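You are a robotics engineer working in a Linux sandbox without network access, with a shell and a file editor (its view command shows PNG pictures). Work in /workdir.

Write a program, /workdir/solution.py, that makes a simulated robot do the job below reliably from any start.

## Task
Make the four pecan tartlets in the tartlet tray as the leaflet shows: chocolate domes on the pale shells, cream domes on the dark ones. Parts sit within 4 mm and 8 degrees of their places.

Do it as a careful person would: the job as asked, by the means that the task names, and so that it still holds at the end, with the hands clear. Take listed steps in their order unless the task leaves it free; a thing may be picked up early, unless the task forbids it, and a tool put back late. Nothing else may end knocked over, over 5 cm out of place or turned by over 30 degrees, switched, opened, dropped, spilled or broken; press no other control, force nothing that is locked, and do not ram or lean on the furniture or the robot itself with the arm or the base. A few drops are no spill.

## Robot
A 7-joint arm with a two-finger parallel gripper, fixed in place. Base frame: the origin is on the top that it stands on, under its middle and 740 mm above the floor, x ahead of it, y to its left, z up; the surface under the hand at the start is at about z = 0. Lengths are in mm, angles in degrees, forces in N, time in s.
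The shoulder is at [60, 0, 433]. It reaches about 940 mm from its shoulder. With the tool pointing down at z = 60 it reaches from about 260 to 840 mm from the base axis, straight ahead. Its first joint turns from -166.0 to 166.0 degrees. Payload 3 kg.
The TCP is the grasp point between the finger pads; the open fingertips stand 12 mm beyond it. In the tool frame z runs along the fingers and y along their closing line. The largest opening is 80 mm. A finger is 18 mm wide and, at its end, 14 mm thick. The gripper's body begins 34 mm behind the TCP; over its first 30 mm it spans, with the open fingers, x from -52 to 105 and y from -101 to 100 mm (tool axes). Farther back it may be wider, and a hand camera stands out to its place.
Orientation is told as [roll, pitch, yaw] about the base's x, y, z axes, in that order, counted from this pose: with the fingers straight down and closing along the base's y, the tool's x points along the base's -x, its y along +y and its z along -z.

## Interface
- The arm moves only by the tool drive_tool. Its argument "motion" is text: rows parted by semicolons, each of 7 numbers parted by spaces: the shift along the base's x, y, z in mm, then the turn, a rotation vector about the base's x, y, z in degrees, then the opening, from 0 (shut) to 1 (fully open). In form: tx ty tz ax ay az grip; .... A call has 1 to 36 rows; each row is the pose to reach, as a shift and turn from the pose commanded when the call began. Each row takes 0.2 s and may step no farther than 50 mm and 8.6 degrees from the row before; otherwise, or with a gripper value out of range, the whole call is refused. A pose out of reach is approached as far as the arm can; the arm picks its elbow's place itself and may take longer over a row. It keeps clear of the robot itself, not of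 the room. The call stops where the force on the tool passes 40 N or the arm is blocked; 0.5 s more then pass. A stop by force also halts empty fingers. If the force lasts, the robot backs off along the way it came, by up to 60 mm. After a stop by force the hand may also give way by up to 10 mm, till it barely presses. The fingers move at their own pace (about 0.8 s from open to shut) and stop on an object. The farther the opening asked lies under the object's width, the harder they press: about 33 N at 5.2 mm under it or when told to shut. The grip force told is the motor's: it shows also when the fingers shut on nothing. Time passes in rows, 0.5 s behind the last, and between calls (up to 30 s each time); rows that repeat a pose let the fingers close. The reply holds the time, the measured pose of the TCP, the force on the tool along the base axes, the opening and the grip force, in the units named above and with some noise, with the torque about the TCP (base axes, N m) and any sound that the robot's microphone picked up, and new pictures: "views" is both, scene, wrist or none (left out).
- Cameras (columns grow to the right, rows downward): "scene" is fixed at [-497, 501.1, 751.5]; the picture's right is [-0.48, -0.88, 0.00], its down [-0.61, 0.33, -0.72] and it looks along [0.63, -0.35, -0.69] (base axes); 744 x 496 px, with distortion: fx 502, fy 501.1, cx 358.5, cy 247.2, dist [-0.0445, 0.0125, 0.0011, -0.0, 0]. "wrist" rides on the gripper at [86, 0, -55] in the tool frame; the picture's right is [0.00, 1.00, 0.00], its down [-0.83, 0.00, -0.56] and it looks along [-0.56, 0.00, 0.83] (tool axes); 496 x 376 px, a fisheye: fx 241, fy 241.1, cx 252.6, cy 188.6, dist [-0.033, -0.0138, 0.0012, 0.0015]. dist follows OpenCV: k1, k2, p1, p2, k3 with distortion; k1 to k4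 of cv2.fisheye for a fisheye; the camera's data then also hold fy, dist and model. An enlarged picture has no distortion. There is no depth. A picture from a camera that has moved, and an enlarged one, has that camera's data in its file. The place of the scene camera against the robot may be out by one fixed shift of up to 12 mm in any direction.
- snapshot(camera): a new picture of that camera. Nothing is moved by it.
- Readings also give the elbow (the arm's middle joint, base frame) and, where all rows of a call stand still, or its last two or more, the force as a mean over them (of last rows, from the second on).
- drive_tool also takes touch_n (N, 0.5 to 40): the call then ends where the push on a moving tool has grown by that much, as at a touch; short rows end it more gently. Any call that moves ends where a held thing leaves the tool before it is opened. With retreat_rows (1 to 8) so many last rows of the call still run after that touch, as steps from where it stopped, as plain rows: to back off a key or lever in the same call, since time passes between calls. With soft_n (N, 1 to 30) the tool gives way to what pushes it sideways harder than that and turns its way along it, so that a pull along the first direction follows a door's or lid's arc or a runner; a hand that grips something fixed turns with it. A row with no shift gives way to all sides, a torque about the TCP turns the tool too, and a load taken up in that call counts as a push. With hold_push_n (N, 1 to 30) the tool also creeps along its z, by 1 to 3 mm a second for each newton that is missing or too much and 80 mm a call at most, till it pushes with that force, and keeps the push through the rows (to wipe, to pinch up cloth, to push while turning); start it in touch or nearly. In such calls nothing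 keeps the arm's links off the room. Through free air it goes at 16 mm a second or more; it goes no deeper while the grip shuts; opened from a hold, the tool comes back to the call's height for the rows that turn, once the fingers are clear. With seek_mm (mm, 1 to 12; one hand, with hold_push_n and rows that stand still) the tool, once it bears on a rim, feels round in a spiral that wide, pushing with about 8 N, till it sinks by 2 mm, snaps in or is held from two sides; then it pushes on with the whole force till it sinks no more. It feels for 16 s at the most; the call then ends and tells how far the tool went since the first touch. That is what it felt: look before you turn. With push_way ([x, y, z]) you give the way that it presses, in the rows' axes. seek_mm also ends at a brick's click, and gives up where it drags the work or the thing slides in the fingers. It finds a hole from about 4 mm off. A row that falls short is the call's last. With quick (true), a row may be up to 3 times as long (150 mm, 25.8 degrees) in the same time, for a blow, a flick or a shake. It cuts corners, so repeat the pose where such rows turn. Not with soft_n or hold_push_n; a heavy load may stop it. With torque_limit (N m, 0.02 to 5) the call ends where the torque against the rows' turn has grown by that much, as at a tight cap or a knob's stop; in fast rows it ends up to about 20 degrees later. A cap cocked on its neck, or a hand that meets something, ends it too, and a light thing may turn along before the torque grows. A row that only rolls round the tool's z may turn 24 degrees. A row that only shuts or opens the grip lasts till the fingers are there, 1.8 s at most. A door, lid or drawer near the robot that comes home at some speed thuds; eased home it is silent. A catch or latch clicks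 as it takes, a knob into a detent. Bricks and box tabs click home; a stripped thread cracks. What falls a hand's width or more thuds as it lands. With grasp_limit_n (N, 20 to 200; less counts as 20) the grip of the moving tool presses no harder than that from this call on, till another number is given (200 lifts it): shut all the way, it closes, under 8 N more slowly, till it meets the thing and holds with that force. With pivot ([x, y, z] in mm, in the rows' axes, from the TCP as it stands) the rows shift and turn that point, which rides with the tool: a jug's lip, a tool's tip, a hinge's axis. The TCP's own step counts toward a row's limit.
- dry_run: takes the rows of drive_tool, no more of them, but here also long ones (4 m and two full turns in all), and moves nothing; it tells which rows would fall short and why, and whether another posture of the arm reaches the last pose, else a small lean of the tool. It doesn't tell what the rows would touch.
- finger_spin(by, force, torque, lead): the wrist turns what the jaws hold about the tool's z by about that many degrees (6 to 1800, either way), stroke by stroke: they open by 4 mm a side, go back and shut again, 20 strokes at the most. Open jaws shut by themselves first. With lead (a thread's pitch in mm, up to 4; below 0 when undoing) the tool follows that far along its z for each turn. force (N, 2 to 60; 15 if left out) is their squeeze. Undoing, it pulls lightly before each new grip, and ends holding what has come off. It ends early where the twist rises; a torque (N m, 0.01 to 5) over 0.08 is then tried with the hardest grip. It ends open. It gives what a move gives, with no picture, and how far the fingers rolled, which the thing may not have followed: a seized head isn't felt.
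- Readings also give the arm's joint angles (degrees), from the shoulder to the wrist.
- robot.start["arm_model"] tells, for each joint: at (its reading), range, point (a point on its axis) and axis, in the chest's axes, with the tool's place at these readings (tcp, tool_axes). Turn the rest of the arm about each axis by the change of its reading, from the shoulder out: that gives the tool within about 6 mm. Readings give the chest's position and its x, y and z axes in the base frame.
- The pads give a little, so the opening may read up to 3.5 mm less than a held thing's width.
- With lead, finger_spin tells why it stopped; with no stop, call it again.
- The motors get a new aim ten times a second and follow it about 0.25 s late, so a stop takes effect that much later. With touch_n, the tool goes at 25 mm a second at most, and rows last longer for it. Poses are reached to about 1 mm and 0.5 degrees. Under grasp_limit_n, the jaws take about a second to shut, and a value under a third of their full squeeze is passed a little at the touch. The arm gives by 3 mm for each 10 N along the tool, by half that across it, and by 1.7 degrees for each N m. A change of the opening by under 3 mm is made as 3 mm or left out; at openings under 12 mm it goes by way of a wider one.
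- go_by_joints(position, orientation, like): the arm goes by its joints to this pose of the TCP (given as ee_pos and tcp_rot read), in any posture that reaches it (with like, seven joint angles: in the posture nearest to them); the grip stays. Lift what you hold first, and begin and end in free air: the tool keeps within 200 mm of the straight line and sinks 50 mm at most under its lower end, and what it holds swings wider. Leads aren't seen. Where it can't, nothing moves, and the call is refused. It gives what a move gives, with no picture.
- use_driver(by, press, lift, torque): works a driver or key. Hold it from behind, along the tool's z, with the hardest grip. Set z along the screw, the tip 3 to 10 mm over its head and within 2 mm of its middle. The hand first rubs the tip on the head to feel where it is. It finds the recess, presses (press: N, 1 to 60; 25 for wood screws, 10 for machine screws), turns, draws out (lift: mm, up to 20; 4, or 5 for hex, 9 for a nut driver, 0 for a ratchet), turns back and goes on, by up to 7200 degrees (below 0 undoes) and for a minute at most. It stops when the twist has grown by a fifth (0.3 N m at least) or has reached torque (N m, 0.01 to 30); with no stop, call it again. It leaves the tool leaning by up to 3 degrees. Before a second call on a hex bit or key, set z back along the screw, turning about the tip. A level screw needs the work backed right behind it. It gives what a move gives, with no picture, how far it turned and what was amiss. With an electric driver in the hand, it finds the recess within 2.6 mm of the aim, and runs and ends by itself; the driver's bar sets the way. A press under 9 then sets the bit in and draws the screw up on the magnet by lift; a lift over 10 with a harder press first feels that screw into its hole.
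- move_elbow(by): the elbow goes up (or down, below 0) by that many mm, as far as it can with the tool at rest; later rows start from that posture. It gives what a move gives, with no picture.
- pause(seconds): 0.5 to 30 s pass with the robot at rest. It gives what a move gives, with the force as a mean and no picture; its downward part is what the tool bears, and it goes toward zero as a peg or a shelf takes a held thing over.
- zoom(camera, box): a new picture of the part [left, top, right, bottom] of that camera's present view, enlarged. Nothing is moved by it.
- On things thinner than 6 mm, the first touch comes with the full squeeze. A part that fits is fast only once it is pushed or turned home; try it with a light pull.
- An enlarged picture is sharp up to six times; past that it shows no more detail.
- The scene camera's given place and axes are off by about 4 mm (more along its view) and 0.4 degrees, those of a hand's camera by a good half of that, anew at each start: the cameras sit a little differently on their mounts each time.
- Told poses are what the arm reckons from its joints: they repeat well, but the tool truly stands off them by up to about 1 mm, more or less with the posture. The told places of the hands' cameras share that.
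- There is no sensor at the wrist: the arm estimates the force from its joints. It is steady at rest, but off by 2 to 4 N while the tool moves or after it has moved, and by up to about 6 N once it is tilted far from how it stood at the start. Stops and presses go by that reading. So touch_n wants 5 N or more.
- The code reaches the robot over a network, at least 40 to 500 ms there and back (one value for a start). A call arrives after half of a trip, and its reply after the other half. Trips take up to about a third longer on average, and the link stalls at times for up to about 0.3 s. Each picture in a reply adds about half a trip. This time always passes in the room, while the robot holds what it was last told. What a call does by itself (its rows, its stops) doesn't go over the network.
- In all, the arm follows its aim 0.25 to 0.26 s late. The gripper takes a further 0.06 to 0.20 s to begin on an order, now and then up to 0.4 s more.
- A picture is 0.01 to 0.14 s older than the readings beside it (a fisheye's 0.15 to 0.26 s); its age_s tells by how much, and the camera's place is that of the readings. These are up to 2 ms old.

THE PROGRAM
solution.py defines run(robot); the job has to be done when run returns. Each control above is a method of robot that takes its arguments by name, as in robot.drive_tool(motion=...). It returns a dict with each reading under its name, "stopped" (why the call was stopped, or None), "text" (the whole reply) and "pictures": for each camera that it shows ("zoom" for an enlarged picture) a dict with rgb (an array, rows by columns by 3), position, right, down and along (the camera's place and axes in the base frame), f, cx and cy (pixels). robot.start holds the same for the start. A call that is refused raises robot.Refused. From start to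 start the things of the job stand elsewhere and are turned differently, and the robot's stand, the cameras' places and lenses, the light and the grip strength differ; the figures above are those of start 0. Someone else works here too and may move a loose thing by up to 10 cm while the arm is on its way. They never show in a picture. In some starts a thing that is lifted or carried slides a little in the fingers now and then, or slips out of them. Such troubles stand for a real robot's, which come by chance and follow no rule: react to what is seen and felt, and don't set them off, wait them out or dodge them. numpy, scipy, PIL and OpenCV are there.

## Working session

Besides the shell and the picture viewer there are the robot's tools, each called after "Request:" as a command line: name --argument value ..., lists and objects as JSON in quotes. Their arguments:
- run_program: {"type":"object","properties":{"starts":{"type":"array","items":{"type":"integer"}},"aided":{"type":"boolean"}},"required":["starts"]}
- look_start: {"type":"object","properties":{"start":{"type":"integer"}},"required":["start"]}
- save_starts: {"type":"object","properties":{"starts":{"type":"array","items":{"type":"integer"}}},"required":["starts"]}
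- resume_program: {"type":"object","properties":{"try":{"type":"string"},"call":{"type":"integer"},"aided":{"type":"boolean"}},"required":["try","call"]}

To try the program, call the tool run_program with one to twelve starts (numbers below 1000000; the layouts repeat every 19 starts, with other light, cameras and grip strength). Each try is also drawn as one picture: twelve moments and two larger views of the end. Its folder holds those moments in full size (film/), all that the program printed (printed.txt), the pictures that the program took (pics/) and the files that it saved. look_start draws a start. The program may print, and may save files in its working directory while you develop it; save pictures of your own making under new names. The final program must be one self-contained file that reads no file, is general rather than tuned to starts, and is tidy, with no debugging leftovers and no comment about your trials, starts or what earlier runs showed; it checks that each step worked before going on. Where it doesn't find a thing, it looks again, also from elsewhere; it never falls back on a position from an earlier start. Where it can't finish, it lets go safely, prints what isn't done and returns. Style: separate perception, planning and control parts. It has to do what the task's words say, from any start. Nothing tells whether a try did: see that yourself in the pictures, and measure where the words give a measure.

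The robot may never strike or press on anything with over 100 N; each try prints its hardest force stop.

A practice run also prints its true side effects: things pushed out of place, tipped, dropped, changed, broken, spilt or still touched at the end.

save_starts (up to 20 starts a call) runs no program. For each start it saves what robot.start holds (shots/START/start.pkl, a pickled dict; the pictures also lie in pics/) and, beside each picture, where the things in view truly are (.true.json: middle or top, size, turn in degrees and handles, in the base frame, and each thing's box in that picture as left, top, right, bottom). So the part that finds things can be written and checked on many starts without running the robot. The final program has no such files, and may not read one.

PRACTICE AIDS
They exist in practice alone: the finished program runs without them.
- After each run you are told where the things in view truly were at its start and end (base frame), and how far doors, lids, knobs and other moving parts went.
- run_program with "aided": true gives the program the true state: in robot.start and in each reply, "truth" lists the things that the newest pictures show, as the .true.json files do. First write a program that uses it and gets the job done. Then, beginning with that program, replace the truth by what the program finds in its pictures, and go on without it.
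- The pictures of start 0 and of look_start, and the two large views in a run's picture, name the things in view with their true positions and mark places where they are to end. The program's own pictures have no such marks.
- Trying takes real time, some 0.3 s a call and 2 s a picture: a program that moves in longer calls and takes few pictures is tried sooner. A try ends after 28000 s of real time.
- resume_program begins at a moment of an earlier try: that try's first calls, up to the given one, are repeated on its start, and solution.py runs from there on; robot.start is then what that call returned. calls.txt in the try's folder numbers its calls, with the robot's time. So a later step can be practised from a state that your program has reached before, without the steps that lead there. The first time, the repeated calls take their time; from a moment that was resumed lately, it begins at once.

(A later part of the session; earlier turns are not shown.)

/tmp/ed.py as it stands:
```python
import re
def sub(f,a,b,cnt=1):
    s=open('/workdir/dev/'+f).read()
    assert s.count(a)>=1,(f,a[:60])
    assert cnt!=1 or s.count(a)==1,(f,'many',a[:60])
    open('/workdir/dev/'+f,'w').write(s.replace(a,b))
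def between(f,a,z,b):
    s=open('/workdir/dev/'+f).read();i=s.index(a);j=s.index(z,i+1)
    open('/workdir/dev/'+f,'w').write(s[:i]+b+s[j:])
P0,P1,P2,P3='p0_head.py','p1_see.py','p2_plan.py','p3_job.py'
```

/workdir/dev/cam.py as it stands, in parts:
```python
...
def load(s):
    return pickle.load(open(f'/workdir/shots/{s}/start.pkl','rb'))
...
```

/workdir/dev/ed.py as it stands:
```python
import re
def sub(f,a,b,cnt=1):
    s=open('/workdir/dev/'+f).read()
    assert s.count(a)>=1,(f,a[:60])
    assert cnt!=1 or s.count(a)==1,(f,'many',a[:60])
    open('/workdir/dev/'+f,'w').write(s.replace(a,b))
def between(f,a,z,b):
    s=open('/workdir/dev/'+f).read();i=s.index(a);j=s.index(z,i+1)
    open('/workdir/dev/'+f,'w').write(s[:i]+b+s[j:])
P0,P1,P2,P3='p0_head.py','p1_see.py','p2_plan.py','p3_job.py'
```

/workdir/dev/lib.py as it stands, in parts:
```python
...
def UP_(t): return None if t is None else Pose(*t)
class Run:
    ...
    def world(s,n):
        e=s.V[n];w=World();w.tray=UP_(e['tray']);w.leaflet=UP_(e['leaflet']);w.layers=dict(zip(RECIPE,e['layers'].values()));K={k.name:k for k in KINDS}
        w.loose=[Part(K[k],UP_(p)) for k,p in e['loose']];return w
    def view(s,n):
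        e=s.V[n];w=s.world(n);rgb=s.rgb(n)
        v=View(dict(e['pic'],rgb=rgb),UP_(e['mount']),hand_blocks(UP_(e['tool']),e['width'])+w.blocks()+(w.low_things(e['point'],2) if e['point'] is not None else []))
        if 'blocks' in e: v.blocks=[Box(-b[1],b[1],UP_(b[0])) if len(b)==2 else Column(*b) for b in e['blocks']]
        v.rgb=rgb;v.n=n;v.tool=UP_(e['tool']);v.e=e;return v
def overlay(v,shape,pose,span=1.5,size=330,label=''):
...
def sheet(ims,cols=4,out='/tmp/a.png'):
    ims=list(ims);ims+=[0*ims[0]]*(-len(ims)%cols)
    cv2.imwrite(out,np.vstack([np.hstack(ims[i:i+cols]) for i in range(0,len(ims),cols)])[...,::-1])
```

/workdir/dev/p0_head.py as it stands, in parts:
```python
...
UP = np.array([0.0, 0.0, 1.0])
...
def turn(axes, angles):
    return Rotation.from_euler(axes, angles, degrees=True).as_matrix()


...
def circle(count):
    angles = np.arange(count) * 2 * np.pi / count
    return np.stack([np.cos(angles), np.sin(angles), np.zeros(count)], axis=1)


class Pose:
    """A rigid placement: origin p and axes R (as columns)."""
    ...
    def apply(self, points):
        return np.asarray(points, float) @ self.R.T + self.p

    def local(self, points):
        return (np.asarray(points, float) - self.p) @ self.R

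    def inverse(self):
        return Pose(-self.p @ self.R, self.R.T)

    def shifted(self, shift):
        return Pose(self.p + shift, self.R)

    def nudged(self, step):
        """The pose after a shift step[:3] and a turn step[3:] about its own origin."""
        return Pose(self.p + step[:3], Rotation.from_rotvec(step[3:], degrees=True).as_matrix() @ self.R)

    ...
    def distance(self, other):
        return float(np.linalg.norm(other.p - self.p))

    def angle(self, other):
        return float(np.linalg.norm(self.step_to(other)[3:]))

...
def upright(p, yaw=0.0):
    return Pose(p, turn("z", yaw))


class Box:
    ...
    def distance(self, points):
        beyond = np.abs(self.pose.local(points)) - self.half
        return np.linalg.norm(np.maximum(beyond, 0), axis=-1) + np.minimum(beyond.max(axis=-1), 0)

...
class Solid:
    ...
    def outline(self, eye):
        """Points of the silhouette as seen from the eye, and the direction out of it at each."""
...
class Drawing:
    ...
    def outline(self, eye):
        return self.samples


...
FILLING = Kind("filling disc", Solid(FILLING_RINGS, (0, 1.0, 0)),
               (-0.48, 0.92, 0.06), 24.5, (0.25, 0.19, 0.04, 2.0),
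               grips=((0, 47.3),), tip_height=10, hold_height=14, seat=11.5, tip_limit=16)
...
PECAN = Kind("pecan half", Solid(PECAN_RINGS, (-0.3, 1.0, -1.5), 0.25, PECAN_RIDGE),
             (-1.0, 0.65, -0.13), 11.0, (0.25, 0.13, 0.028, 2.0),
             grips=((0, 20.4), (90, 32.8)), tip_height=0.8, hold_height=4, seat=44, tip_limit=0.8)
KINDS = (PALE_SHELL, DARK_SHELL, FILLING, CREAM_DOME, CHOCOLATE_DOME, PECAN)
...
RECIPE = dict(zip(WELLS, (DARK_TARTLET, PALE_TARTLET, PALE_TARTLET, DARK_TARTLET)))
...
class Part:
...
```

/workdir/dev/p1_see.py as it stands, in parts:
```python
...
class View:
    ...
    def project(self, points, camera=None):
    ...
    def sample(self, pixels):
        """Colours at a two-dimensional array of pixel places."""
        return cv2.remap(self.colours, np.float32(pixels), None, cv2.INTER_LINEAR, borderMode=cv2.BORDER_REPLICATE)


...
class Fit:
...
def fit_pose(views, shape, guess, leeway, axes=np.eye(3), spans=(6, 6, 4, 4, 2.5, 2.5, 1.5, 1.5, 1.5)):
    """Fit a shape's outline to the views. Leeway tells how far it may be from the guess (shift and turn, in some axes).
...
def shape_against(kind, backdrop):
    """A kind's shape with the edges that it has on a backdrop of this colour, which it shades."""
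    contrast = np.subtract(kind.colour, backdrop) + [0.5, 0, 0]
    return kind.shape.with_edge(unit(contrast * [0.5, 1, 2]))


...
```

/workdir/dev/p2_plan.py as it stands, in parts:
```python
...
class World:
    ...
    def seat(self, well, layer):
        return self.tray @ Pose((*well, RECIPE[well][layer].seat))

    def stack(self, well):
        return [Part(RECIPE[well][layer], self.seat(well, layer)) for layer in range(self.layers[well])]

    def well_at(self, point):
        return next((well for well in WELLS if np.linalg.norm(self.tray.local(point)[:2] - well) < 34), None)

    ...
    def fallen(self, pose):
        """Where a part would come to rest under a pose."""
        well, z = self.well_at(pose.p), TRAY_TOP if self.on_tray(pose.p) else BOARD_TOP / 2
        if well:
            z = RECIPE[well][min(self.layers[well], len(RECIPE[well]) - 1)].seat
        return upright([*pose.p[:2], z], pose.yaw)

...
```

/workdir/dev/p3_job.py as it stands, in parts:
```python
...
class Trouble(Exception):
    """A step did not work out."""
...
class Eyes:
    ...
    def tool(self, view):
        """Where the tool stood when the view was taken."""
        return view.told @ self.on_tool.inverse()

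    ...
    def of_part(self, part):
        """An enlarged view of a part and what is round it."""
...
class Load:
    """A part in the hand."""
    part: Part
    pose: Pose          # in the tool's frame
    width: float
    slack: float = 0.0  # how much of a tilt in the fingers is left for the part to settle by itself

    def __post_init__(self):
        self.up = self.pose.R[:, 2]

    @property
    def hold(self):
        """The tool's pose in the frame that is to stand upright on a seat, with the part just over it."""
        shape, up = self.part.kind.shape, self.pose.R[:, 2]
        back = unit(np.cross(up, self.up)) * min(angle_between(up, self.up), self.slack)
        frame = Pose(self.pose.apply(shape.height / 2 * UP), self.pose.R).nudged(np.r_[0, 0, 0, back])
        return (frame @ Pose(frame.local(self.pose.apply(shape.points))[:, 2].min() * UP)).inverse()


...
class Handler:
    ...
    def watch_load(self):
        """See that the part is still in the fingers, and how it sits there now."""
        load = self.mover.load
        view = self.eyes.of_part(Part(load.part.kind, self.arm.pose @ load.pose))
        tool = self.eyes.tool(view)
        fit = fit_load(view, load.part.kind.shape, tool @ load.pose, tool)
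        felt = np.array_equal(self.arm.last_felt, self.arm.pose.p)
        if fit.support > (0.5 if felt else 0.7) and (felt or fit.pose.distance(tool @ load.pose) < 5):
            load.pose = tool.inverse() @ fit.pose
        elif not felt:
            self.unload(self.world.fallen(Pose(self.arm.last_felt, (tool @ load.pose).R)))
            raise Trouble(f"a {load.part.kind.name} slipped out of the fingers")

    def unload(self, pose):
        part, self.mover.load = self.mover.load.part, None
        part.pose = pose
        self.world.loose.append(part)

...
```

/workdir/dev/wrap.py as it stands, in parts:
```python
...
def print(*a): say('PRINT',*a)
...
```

View /tmp/a.png

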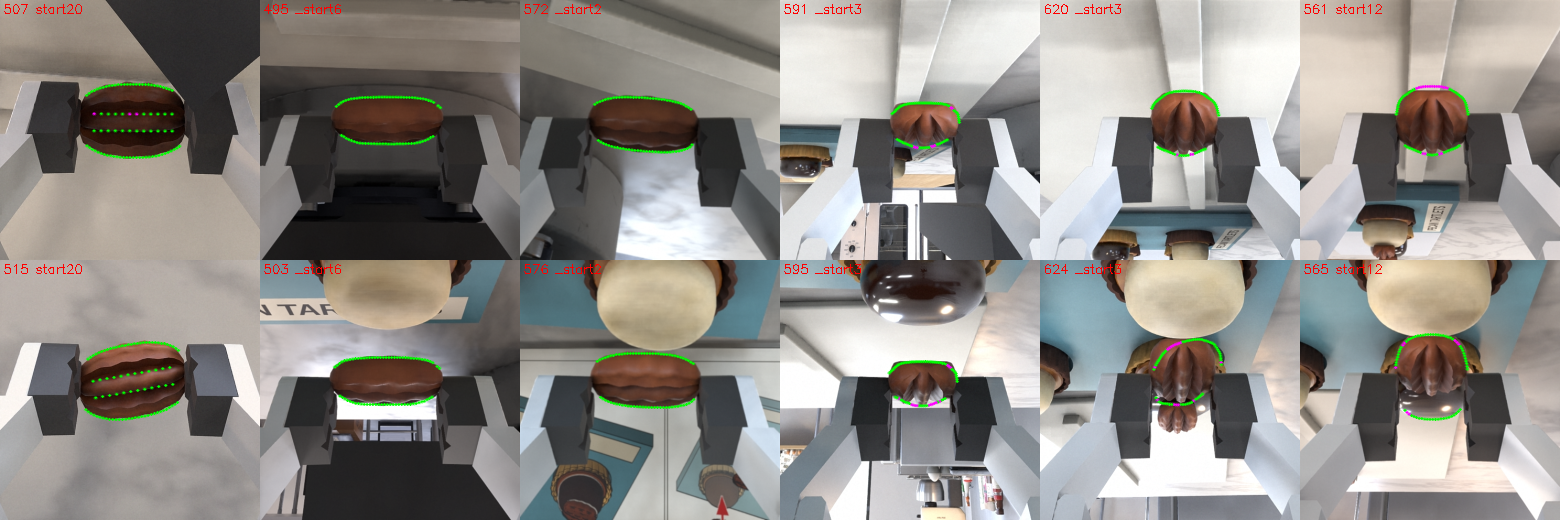

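```bash
cd /workdir/dev; cp p1_see.py old/p1_b.py; python - <<'E'
from ed import *
between(P1,'def fit_part(','def lies_face_down','''def sweep(view, shape, guess, span):
    """The level shifts and turns of a shape at which its outline meets the most edges, each at another place."""
    ticks = np.arange(-span, span + 1, 2.0)
    shifts = np.stack(np.meshgrid(ticks, ticks, [0]), axis=-1).reshape(-1, 1, 3)
    found = []
    for yaw in (0,) if shape.round else range(0, 180, 15):
        pose = upright(guess.p, guess.yaw + yaw)
        points, _, out, weights = shape.outline(pose.local(view.camera.p))
        inner, outer = (view.sample(view.project(pose.apply(points + side * out) + shifts)) for side in (-2, 2))
        scores = np.clip(np.sum((inner - outer) * weights, axis=-1), 0, 0.25).mean(axis=1)
        found += [(scores[index], pose.shifted(shifts[index, 0])) for index in np.argsort(-scores)[:12]]
    poses = []
    for _, pose in sorted(found, key=lambda entry: -entry[0]):
        if all(pose.distance(other) > 5 or pose.angle(other) > 20 for other in poses):
            poses.append(pose)
    return poses[:3]


def fit_part(views, shape, guess, shift, tilt):
    """Fit a part that should lie within about that shift and tilt of the guess, but may have moved or tipped more."""
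    leeway = np.array([shift, shift, shift, tilt, tilt, 0.01 if shape.round else 15])
    best = fit_pose(views, shape, guess, leeway)
    if best.support < 0.8:
        steps = [np.zeros(6), np.r_[-6 * UP, 0, 0, 0]] + [np.r_[0, 0, 0, way] for way in 18 * circle(4)]
        swept = sweep(views[-1], shape, guess, 16)
        starts = [start.nudged(step) for start in (guess, swept[0]) for step in steps] + swept[1:]
        other = max((fit_pose(views, shape, start, leeway) for start in starts[1:]), key=lambda fit: fit.support)
        if other.support > best.support + 0.1:
            return other
    return best


def fit_load(view, shape, guess, tool):
    """Fit a part between the pads, which let it slide and turn only a little."""
    middle = Pose(guess.apply(shape.height / 2 * UP), tool.R)

    def attempt(move):
        fit = fit_pose([view], shape, middle @ move @ middle.inverse() @ guess, np.array([1.5, 0.5, 1.5, 3, 4, 3]), tool.R)
        return fit if fit.pose.distance(guess) < 9 and fit.pose.angle(guess) < 22 else Fit(guess)

    held = attempt(Pose())
    if held.support > 0.9:
        return held
    moves = [Pose((x, 0, z)) for x, z in ((-4, 0), (4, 0), (0, 4), (-4, 4), (4, 4))]
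    moves += [Pose(R=turn(axis, angle)) for axis in "xy" for angle in (-14, 14)]
    other = max(map(attempt, moves), key=lambda fit: fit.support)
    return other if other.support > max(held.support + 0.12, 0.7) else held


def markings(view, shape, pose):
    """The fine light and shade within a part's outline, at fixed points of the part."""
    middle = shape.height / 2 * UP
    points = pose.apply(middle + np.linspace(0.15, 0.75, 7)[:, None, None] * (shape.points - middle))
    scale = view.focal[0] / view.camera.distance(pose)
    fine, broad = (cv2.GaussianBlur(view.colours[..., 0], (0, 0), blur * scale) for blur in (0.4, 1.2))
    return cv2.remap(fine - broad, np.float32(view.project(points)), None, cv2.INTER_LINEAR).ravel()


''')
E
cat > t_same.py <<'E'
from lib import *
K={k.name:k for k in KINDS};rows=[]
for d in sorted(sum([glob.glob('/workdir/runs/%s_*'%a) for a in sys.argv[1:]],[])):
    R=Run(d);first=None
    for f in R.fits:
        if f['who']!='watch_load': first=None;continue
        kind=K[f['kind'][0]];v=R.view(f['views'][-1]);t=f['truth'];sh=kind.shape;c=-1
        guess=UP_(f['guess']) if first is None else v.tool@first[0]
        if first is not None and kind is PECAN: c=np.corrcoef(first[1],markings(v,sh,guess))[0,1]
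        if c>0.6: fit=Fit(guess,1)
        else:
            fit=fit_load(v,sh,guess,v.tool)
            if fit.support<=0.5: fit.pose=guess
            first=(v.tool.inverse()@fit.pose,markings(v,sh,fit.pose))
        def err(p): return (np.linalg.norm((p.apply(sh.height/2*UP)-t['centre'])[:2]),p.apply(sh.height/2*UP)[2]-t['centre'][2],p.tilt-(t.get('tilt') or 0),0 if sh.round else (p.yaw-t['yaw']+90)%180-90) if t else (0,0,0,0)
        rows.append((kind.name,d[-11:],v.n,c,fit.support,fit.pose.distance(guess),fit.pose.angle(guess),np.array(err(UP_(f['pose']))),np.array(err(fit.pose))))
for k in KINDS:
    x=[r for r in rows if r[0]==k.name and abs(r[8][2])<90];print(k.name,len(x),'old',np.sqrt(np.mean([r[7]**2 for r in x],0)),'new',np.sqrt(np.mean([r[8]**2 for r in x],0)))
print(np.round(np.percentile([r[3] for r in rows if r[3]>-1],[5,10,15,20,30,50]),2).tolist())
for r in rows:
    if r[8][0]>2.5 or abs(r[8][2])>6 or abs(r[8][3])>4 or -1<r[3]<0.6 or r[4]<0.6: print(r[0][:7],*r[1:3],'ncc %.2f sup %.2f d %.1f/%.0f'%r[3:7],*r[7:])
E
time python t_same.py 026 027 029 031
```

```text
pale shell 110 old [1.3 0.9 1.3 0. ] new [1.2 0.9 1.4 0. ]
dark shell 110 old [1.2 0.9 1.3 0. ] new [1.1 0.9 1.4 0. ]
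filling disc 232 old [1.8 1.1 1.  0. ] new [1.7 1.2 1.1 0. ]
cream dome 131 old [1.1 0.5 1.6 0. ] new [1.1 0.5 1.7 0. ]
chocolate dome 109 old [1.3 1.  2.6 0. ] new [1.4 1.2 2.9 0. ]
pecan half 239 old [1.1 0.9 5.8 3.3] new [0.8 0.8 1.5 0.6]
[0.26, 0.58, 0.66, 0.69, 0.74, 0.85]
pecan h 026_start20 515 ncc 0.16 sup 0.97 d 0.5/6 [0.3 0.6 1.  0.3] [ 0.2  1.   2.5 -2.8]
dark sh /026_start3 94 ncc -1.00 sup 0.81 d 2.6/4 [ 4.3 -0.9  0.4  0. ] [ 4.6 -0.9  2.1  0. ]
dark sh /026_start3 98 ncc -1.00 sup 0.98 d 3.2/2 [ 4.9 -0.6  0.8  0. ] [3.6 0.3 1.6 0. ]
pale sh /026_start3 131 ncc -1.00 sup 0.91 d 2.9/4 [ 3.7 -0.7  1.5  0. ] [ 3.5 -0.7  2.3  0. ]
pale sh /026_start3 138 ncc -1.00 sup 0.93 d 0.5/2 [ 4.3 -0.2  0.8  0. ] [ 4.2 -0.2  0.8  0. ]
pale sh /026_start3 172 ncc -1.00 sup 0.48 d 0.0/0 [ 3.4 -0.6  1.1  0. ] [ 2.3 -0.3  0.1  0. ]
pale sh /026_start3 180 ncc -1.00 sup 0.57 d 0.5/4 [3.6 0.3 0.8 0. ] [ 3.4 -0.1  3.7  0. ]
pale sh /026_start3 220 ncc -1.00 sup 0.43 d 0.0/0 [ 3.1 -1.7  1.9  0. ] [ 0.3 -1.3  0.   0. ]
pale sh /026_start3 223 ncc -1.00 sup 0.45 d 0.0/0 [ 3.3 -2.   1.2  0. ] [ 0.3 -1.6  0.   0. ]
filling /026_start3 340 ncc -1.00 sup 0.54 d 1.2/3 [4.1 0.6 1.2 0. ] [0.9 1.1 2.6 0. ]
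filling /026_start3 346 ncc -1.00 sup 0.55 d 0.2/2 [3.9 0.4 1.  0. ] [0.7 1.2 4.6 0. ]
filling /026_start3 420 ncc -1.00 sup 0.46 d 0.0/0 [ 3.9 -2.8  1.3  0. ] [ 3.7 -0.8  0.   0. ]
filling /026_start3 425 ncc -1.00 sup 0.40 d 0.0/0 [ 4.6 -3.2  1.4  0. ] [ 3.6 -0.6  0.1  0. ]
filling /026_start3 430 ncc -1.00 sup 0.47 d 0.0/0 [ 4.4 -3.1 -1.2  0. ] [ 3.6 -0.7  0.1  0. ]
filling /026_start3 433 ncc -1.00 sup 0.40 d 0.0/0 [ 4.1 -3.3  2.4  0. ] [ 3.  -0.6  0.1  0. ]
filling /026_start3 438 ncc -1.00 sup 0.47 d 0.0/0 [ 4.5 -3.3 -2.3  0. ] [ 3.5 -0.5 -0.   0. ]
filling /026_start3 441 ncc -1.00 sup 0.41 d 0.0/0 [ 4.3 -2.7  3.1  0. ] [3.6 0.3 0.1 0. ]
filling /026_start3 446 ncc -1.00 sup 0.50 d 0.0/0 [ 4.5 -2.7 -2.2  0. ] [3.4 0.3 0.1 0. ]
filling /026_start3 449 ncc -1.00 sup 0.45 d 0.0/0 [ 4.2 -2.9  3.3  0. ] [3.1 0.4 0.2 0. ]
filling /026_start3 454 ncc -1.00 sup 0.51 d 0.4/2 [ 4.2 -3.5 -2.1  0. ] [ 3.5 -0.6  1.8  0. ]
filling /026_start3 457 ncc -1.00 sup 0.75 d 6.1/5 [ 4.9 -3.6  2.5  0. ] [ 5.3 -6.4  4.7  0. ]
filling /026_start3 462 ncc -1.00 sup 0.80 d 2.2/12 [ 3.9 -3.7 -2.4  0. ] [ 5.  -6.3  2.1  0. ]
filling /026_start3 465 ncc -1.00 sup 0.82 d 0.4/2 [ 4.3 -2.9  3.4  0. ] [ 5.5 -5.   5.5  0. ]
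filling /026_start3 470 ncc -1.00 sup 0.79 d 0.2/1 [ 4.3 -3.6 -2.1  0. ] [ 5.2 -5.8  0.6  0. ]
filling /026_start3 473 ncc -1.00 sup 0.95 d 0.3/1 [ 4.5 -3.3  3.5  0. ] [ 5.3 -5.   5.5  0. ]
filling /026_start3 478 ncc -1.00 sup 0.79 d 0.1/1 [ 4.6 -3.4 -2.1  0. ] [ 5.5 -5.3  0.4  0. ]
filling /026_start3 481 ncc -1.00 sup 0.99 d 0.2/1 [ 4.1 -3.5  2.6  0. ] [ 4.8 -4.9  4.4  0. ]
filling /026_start3 486 ncc -1.00 sup 0.90 d 3.0/3 [ 3.9 -3.9 -1.8  0. ] [ 3.4 -3.3 -1.4  0. ]
filling /026_start3 489 ncc -1.00 sup 0.86 d 0.9/3 [ 4.7 -3.  -0.2  0. ] [ 4.4 -2.5 -0.2  0. ]
filling /026_start3 494 ncc -1.00 sup 0.87 d 0.3/3 [ 4.4 -2.9 -2.1  0. ] [ 4.2 -2.5 -1.9  0. ]
filling /026_start3 497 ncc -1.00 sup 0.87 d 0.1/1 [ 4.3 -3.2  2.8  0. ] [ 4.2 -2.9  2.8  0. ]
chocola /026_start3 523 ncc -1.00 sup 0.46 d 0.0/0 [ 2.9 -2.9 -6.9  0. ] [ 0.3 -2.4 -1.1  0. ]
chocola /026_start3 526 ncc -1.00 sup 0.26 d 0.0/0 [ 3.6 -4.  -1.9  0. ] [ 0.9 -2.3 -1.2  0. ]
pecan h /026_start3 579 ncc -0.04 sup 0.25 d 0.0/0 [0 0 0 0] [0 0 0 0]
filling /026_start4 314 ncc -1.00 sup 0.99 d 1.0/1 [ 3.1 -0.9  0.9  0. ] [ 2.9 -0.9  1.   0. ]
filling /026_start4 319 ncc -1.00 sup 0.88 d 0.2/0 [ 2.8 -1.2  1.   0. ] [ 2.8 -1.2  1.1  0. ]
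chocola /026_start4 520 ncc -1.00 sup 0.96 d 5.2/5 [ 2.7  1.  10.2  0. ] [ 5.  -2.8  7.8  0. ]
chocola /026_start4 523 ncc -1.00 sup 0.86 d 0.5/1 [  2.3   0.4 -12.1   0. ] [ 5.1 -1.9 -8.7  0. ]
chocola /026_start4 548 ncc -1.00 sup 0.92 d 1.0/1 [ 2.7 -1.6  5.5  0. ] [ 2.6 -1.8  6.3  0. ]
chocola /026_start4 555 ncc -1.00 sup 0.96 d 1.5/1 [ 3.  -1.6 -5.3  0. ] [ 3.1 -1.7 -4.8  0. ]
cream d /026_start4 588 ncc -1.00 sup 1.00 d 1.5/0 [ 2.7 -1.2  0.1  0. ] [ 2.6 -1.1  0.2  0. ]
cream d /026_start4 628 ncc -1.00 sup 0.97 d 0.5/0 [ 3.1 -1.7  0.3  0. ] [ 3.1 -1.6  0.3  0. ]
cream d /026_start6 432 ncc -1.00 sup 0.17 d 0.0/0 [0 0 0 0] [0 0 0 0]
pecan h /026_start6 503 ncc 0.33 sup 1.00 d 0.4/0 [ 0.2 -0.4  0.5 -0.2] [ 0.3 -0.4  0.6 -0.6]
pecan h /027_start2 459 ncc -1.00 sup 0.25 d 0.0/0 [0 0 0 0] [0 0 0 0]
pecan h /027_start2 462 ncc 0.05 sup 0.20 d 0.0/0 [0 0 0 0] [0 0 0 0]
pecan h /027_start2 513 ncc 0.51 sup 0.85 d 0.1/0 [0.2 0.8 4.5 2. ] [0.1 0.8 4.5 3.4]
pecan h /027_start2 576 ncc -0.15 sup 1.00 d 0.6/2 [ 0.7  0.3 -0.7  3.4] [ 0.8  0.3  0.1 -0.7]
pecan h 027_start20 496 ncc 0.59 sup 0.86 d 0.2/1 [ 0.9  0.2  4.6 -0.5] [ 0.8  0.2  4.6 -0.3]
chocola /027_start3 403 ncc -1.00 sup 0.75 d 0.8/18 [ 2.1 -2.4 -6.4  0. ] [  3.8  -6.  -13.6   0. ]
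pecan h /027_start3 595 ncc 0.58 sup 0.79 d 0.2/1 [1.1 0.4 5.1 0. ] [ 0.8  0.4  5.3 -0. ]
pecan h /027_start3 624 ncc 0.48 sup 0.72 d 2.1/0 [0 0 0 0] [0 0 0 0]
pale sh /027_start5 162 ncc -1.00 sup 0.00 d 0.0/0 [ 1.  -0.3  0.2  0. ] [ 1.  -0.3  0.2  0. ]
pecan h /027_start5 558 ncc 0.07 sup 0.86 d 7.5/2 [0 0 0 0] [0 0 0 0]
pecan h /027_start5 583 ncc -0.09 sup 0.74 d 4.7/2 [0 0 0 0] [0 0 0 0]
pecan h /027_start5 605 ncc -1.00 sup 0.66 d 1.2/3 [   0.8    1.  -177.3    0.4] [   0.8    0.9 -177.3    0.3]
pecan h /027_start5 608 ncc 0.25 sup 0.65 d 1.2/1 [   1.1    3.4 -178.     0. ] [   0.9    3.4 -177.9    0.2]
cream d /027_start7 398 ncc -1.00 sup 0.00 d 0.0/0 [ 0.6 -0.1  0.2  0. ] [ 0.6 -0.1  0.2  0. ]
cream d /027_start7 399 ncc -1.00 sup 0.00 d 0.0/0 [ 0.6 -0.1  0.2  0. ] [ 0.6 -0.1  0.2  0. ]
cream d /027_start7 400 ncc -1.00 sup 0.00 d 0.0/0 [ 0.6 -0.1  0.2  0. ] [ 0.6 -0.1  0.2  0. ]
cream d /027_start7 401 ncc -1.00 sup 0.00 d 0.0/0 [ 0.6 -0.1  0.2  0. ] [ 0.6 -0.1  0.2  0. ]
cream d /027_start7 402 ncc -1.00 sup 0.00 d 0.0/0 [ 0.6 -0.1  0.2  0. ] [ 0.6 -0.1  0.2  0. ]
cream d /027_start7 403 ncc -1.00 sup 0.00 d 0.0/0 [ 0.6 -0.1  0.2  0. ] [ 0.6 -0.1  0.2  0. ]
cream d /027_start7 404 ncc -1.00 sup 0.00 d 0.0/0 [ 0.6 -0.1  0.2  0. ] [ 0.6 -0.1  0.2  0. ]
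cream d /027_start7 405 ncc -1.00 sup 0.00 d 0.0/0 [ 0.6 -0.1  0.2  0. ] [ 0.6 -0.1  0.2  0. ]
cream d /027_start7 406 ncc -1.00 sup 0.00 d 0.0/0 [ 0.6 -0.1  0.2  0. ] [ 0.6 -0.1  0.2  0. ]
cream d /027_start7 407 ncc -1.00 sup 0.00 d 0.0/0 [ 0.6 -0.1  0.2  0. ] [ 0.6 -0.1  0.2  0. ]
chocola /027_start9 377 ncc -1.00 sup 0.85 d 0.3/1 [ 2.4 -0.4 -4.7  0. ] [ 2.5 -0.6 -5.4  0. ]
pecan h 029_start10 597 ncc 0.55 sup 1.00 d 0.1/1 [0 0 0 0] [0 0 0 0]
filling 029_start11 251 ncc -1.00 sup 0.81 d 0.2/1 [ 3.1 -2.4  1.4  0. ] [ 2.8 -2.2  0.5  0. ]
chocola 029_start11 398 ncc -1.00 sup 0.71 d 0.8/3 [1.8 1.3 1.2 0. ] [  0.5   1.1 -14.2   0. ]
pale sh 029_start12 63 ncc -1.00 sup 0.05 d 0.0/0 [0 0 0 0] [0 0 0 0]
pecan h 029_start12 565 ncc 0.26 sup 0.76 d 1.7/3 [ 1.1  5.3 11.   1.8] [ 1.1  4.4 -0.4  0.7]
pecan h 029_start12 568 ncc 0.89 sup 1.00 d 0.0/0 [ 1.9 -1.1 17.3  0.9] [ 1.2  4.2 -6.9 -0.3]
pecan h 029_start12 571 ncc 0.79 sup 1.00 d 0.0/0 [ 1.3 -1.7 -6.4  1.4] [2.7 3.5 7.5 0.4]
cream d 029_start14 362 ncc -1.00 sup 0.38 d 0.0/0 [0 0 0 0] [0 0 0 0]
dark sh 029_start16 117 ncc -1.00 sup 0.09 d 0.0/0 [0 0 0 0] [0 0 0 0]
pale sh 029_start16 227 ncc -1.00 sup 0.09 d 0.0/0 [0 0 0 0] [0 0 0 0]
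filling 029_start16 288 ncc -1.00 sup 0.06 d 0.0/0 [0 0 0 0] [0 0 0 0]
filling 029_start17 193 ncc -1.00 sup 0.00 d 0.0/0 [0 0 0 0] [0 0 0 0]
pecan h 029_start18 567 ncc 0.95 sup 1.00 d 0.0/0 [ 3.1  0.4  1.  -0.7] [ 3.1  0.4  0.6 -0.6]
filling 031_start14 273 ncc -1.00 sup 0.18 d 0.0/0 [0 0 0 0] [0 0 0 0]
pecan h 031_start14 570 ncc 0.56 sup 0.77 d 0.1/0 [  0.8  -0.6 -28.6  -0. ] [ 1.1  0.6 -0.2 -0.3]
pecan h 031_start14 599 ncc -1.00 sup 0.95 d 2.8/2 [0.5 0.9 0.1 0.7] [2.5 2.1 1.8 0.8]
filling 031_start16 331 ncc -1.00 sup 0.18 d 0.0/0 [0 0 0 0] [0 0 0 0]
chocola 031_start16 395 ncc -1.00 sup 0.76 d 0.8/3 [ 2.8 -2.8 -2.9  0. ] [ 2.6 -2.3 -3.3  0. ]
filling 031_start17 211 ncc -1.00 sup 0.16 d 0.0/0 [0 0 0 0] [0 0 0 0]
real	1m32.438s
user	1m31.269s
sys	0m1.073s
```

```bash
cd /workdir/dev; python - <<'E'
from ed import *
sub(P1,'''    moves += [Pose(R=turn(axis, angle)) for axis in "xy" for angle in (-14, 14)]
    other = max(map(attempt, moves), key=lambda fit: fit.support)
    return other if other.support > max(held.support + 0.12, 0.7) else held''','''    moves += [Pose().nudged(np.r_[0, 0, 0, way @ tool.R]) for way in 16 * circle(8)]
    other = max(map(attempt, moves), key=lambda fit: fit.support)
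    return other if other.support > max(held.support + 0.15, 0.7) else held''')
sub('t_same.py',"if r[8][0]>2.5 or abs(r[8][2])>6 or abs(r[8][3])>4 or -1<r[3]<0.6 or r[4]<0.6:","if r[8][0]>2.5 or 90>abs(r[8][2])>6 or abs(r[8][3])>4:")
E
time python t_same.py 027 029 031
```

```text
pale shell 90 old [1.  0.9 1.3 0. ] new [0.9 0.8 1.4 0. ]
dark shell 90 old [0.9 0.9 1.3 0. ] new [0.9 0.8 1.3 0. ]
filling disc 186 old [1.2 0.7 0.7 0. ] new [1.1 0.7 0.7 0. ]
cream dome 115 old [1.  0.5 1.6 0. ] new [1.  0.4 1.7 0. ]
chocolate dome 93 old [1.1 0.8 1.9 0. ] new [1.1 1.2 2.  0. ]
pecan half 193 old [1.1 0.9 6.2 3.5] new [0.8 0.8 1.6 0.5]
[0.3, 0.59, 0.66, 0.68, 0.74, 0.87]
chocola /027_start3 403 ncc -1.00 sup 0.76 d 1.1/19 [ 2.1 -2.4 -6.4  0. ] [  3.7  -5.8 -11.8   0. ]
chocola /027_start9 377 ncc -1.00 sup 0.85 d 0.3/1 [ 2.4 -0.4 -4.7  0. ] [ 2.5 -0.6 -5.4  0. ]
filling 029_start11 251 ncc -1.00 sup 0.81 d 0.2/1 [ 3.1 -2.4  1.4  0. ] [ 2.8 -2.2  0.5  0. ]
pecan h 029_start12 568 ncc 0.89 sup 1.00 d 0.0/0 [ 1.9 -1.1 17.3  0.9] [ 1.2  4.2 -6.9 -0.3]
pecan h 029_start12 571 ncc 0.79 sup 1.00 d 0.0/0 [ 1.3 -1.7 -6.4  1.4] [2.7 3.5 7.5 0.4]
pecan h 029_start18 567 ncc 0.95 sup 1.00 d 0.0/0 [ 3.1  0.4  1.  -0.7] [ 3.1  0.4  0.6 -0.6]
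chocola 031_start16 395 ncc -1.00 sup 0.86 d 0.7/2 [ 2.8 -2.8 -2.9  0. ] [ 2.6 -2.6 -2.9  0. ]
real	1m34.476s
user	1m33.604s
sys	0m0.853s
```

```bash
cd /workdir/dev; python - <<'E'
from ed import *
between(P3,'''        load = self.mover.load
        view = self.eyes.of_part(Part(load.part.kind''','''    def unload(''','''        load, kind = self.mover.load, self.mover.load.part.kind
        view = self.eyes.of_part(Part(kind, self.arm.pose @ load.pose))
        tool = self.eyes.tool(view)
        guess = tool @ load.pose
        if load.markings is not None and np.corrcoef(load.markings, markings(view, kind.shape, guess))[0, 1] > 0.6:
            return
        fit = fit_load(view, kind.shape, guess, tool)
        felt = np.array_equal(self.arm.last_felt, self.arm.pose.p)
        if fit.support > (0.5 if felt else 0.7) and (felt or fit.pose.distance(guess) < 4):
            load.pose = tool.inverse() @ fit.pose
            load.markings = markings(view, kind.shape, fit.pose) if kind.shape.marks else None
        elif not felt:
            self.unload(self.world.fallen(Pose(self.arm.last_felt, guess.R)))
            raise Trouble(f"a {kind.name} slipped out of the fingers")

''')
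sub(P3,'''by itself

    def __post_init__''','''by itself
    markings: np.ndarray = None

    def __post_init__''')
E
python - <<'E'
from lib import *
K={k.name:k for k in KINDS};ims=[]
for d in ('031_start5','031_start7','029_start13'):
    R=Run(d);seen=set()
    for f in R.fits:
        if f['who']!='inspect' or f['kind'][0] not in('pale shell','filling disc','dark shell'): continue
        v=R.view(f['views'][-1]);W=R.world(v.n);p=UP_(f['pose']);w=W.well_at(p.p);key=(f['kind'][0],RECIPE[w][0].name)
        if key in seen: continue
        seen.add(key)
        sh=shape_against(FILLING,RECIPE[w][0].colour);v.play/=5;fit=fit_part([v],sh,W.seat(w,1),3,6)
        pts=(W.seat(w,1).apply(15*UP)+np.linspace(2,15,6)[:,None,None]*circle(24));c=np.median(v.sample(v.project(pts)).reshape(-1,3),0)-v.e['table']
        print(d,key,'%.2f'%fit.support,W.seat(w,1).local(fit.pose.p),np.round(c,2).tolist())
        ims.append((key,overlay(v,sh,fit.pose,size=260)))
sheet([i for k,i in sorted(ims,key=lambda x:x[0][::-1])],6)
E
```

```text
031_start5 ('pale shell', 'pale shell') 0.42 [-5.2 -4.8  0. ] [-0.5799999833106995, 0.7699999809265137, 0.10000000149011612]
031_start5 ('dark shell', 'dark shell') 0.42 [-0.4 -2.6  2.3] [-1.2000000476837158, 0.38999998569488525, -0.10000000149011612]
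031_start5 ('filling disc', 'pale shell') 1.00 [-0.3 -0.   0.8] [-0.5699999928474426, 0.8799999952316284, 0.03999999910593033]
031_start5 ('filling disc', 'dark shell') 1.00 [-0.6  0.4  1.5] [-0.5099999904632568, 1.0, 0.07999999821186066]
031_start7 ('pale shell', 'pale shell') 0.24 [3.1 3.1 0.7] [-0.5299999713897705, 0.7599999904632568, 0.10000000149011612]
031_start7 ('dark shell', 'dark shell') 0.45 [-2.6  3.2  0.8] [-1.1200000047683716, 0.4099999964237213, -0.10000000149011612]
031_start7 ('filling disc', 'pale shell') 0.97 [-0.7  1.7  0.9] [-0.6200000047683716, 1.0099999904632568, 0.09000000357627869]
031_start7 ('filling disc', 'dark shell') 1.00 [0.8 1.  1.7] [-0.5199999809265137, 1.0099999904632568, 0.09000000357627869]
029_start13 ('dark shell', 'dark shell') 0.40 [-3.3  1.9 -1.7] [-1.0099999904632568, 0.4000000059604645, -0.10000000149011612]
029_start13 ('pale shell', 'pale shell') 0.28 [-2.9  2.4  1.4] [-0.4300000071525574, 0.800000011920929, 0.10999999940395355]
029_start13 ('filling disc', 'dark shell') 1.00 [ 0.4 -0.2  1.4] [-0.4099999964237213, 0.9800000190734863, 0.07999999821186066]
029_start13 ('filling disc', 'pale shell') 1.00 [-0.8 -0.5  1.3] [-0.5199999809265137, 1.0299999713897705, 0.09000000357627869]
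```

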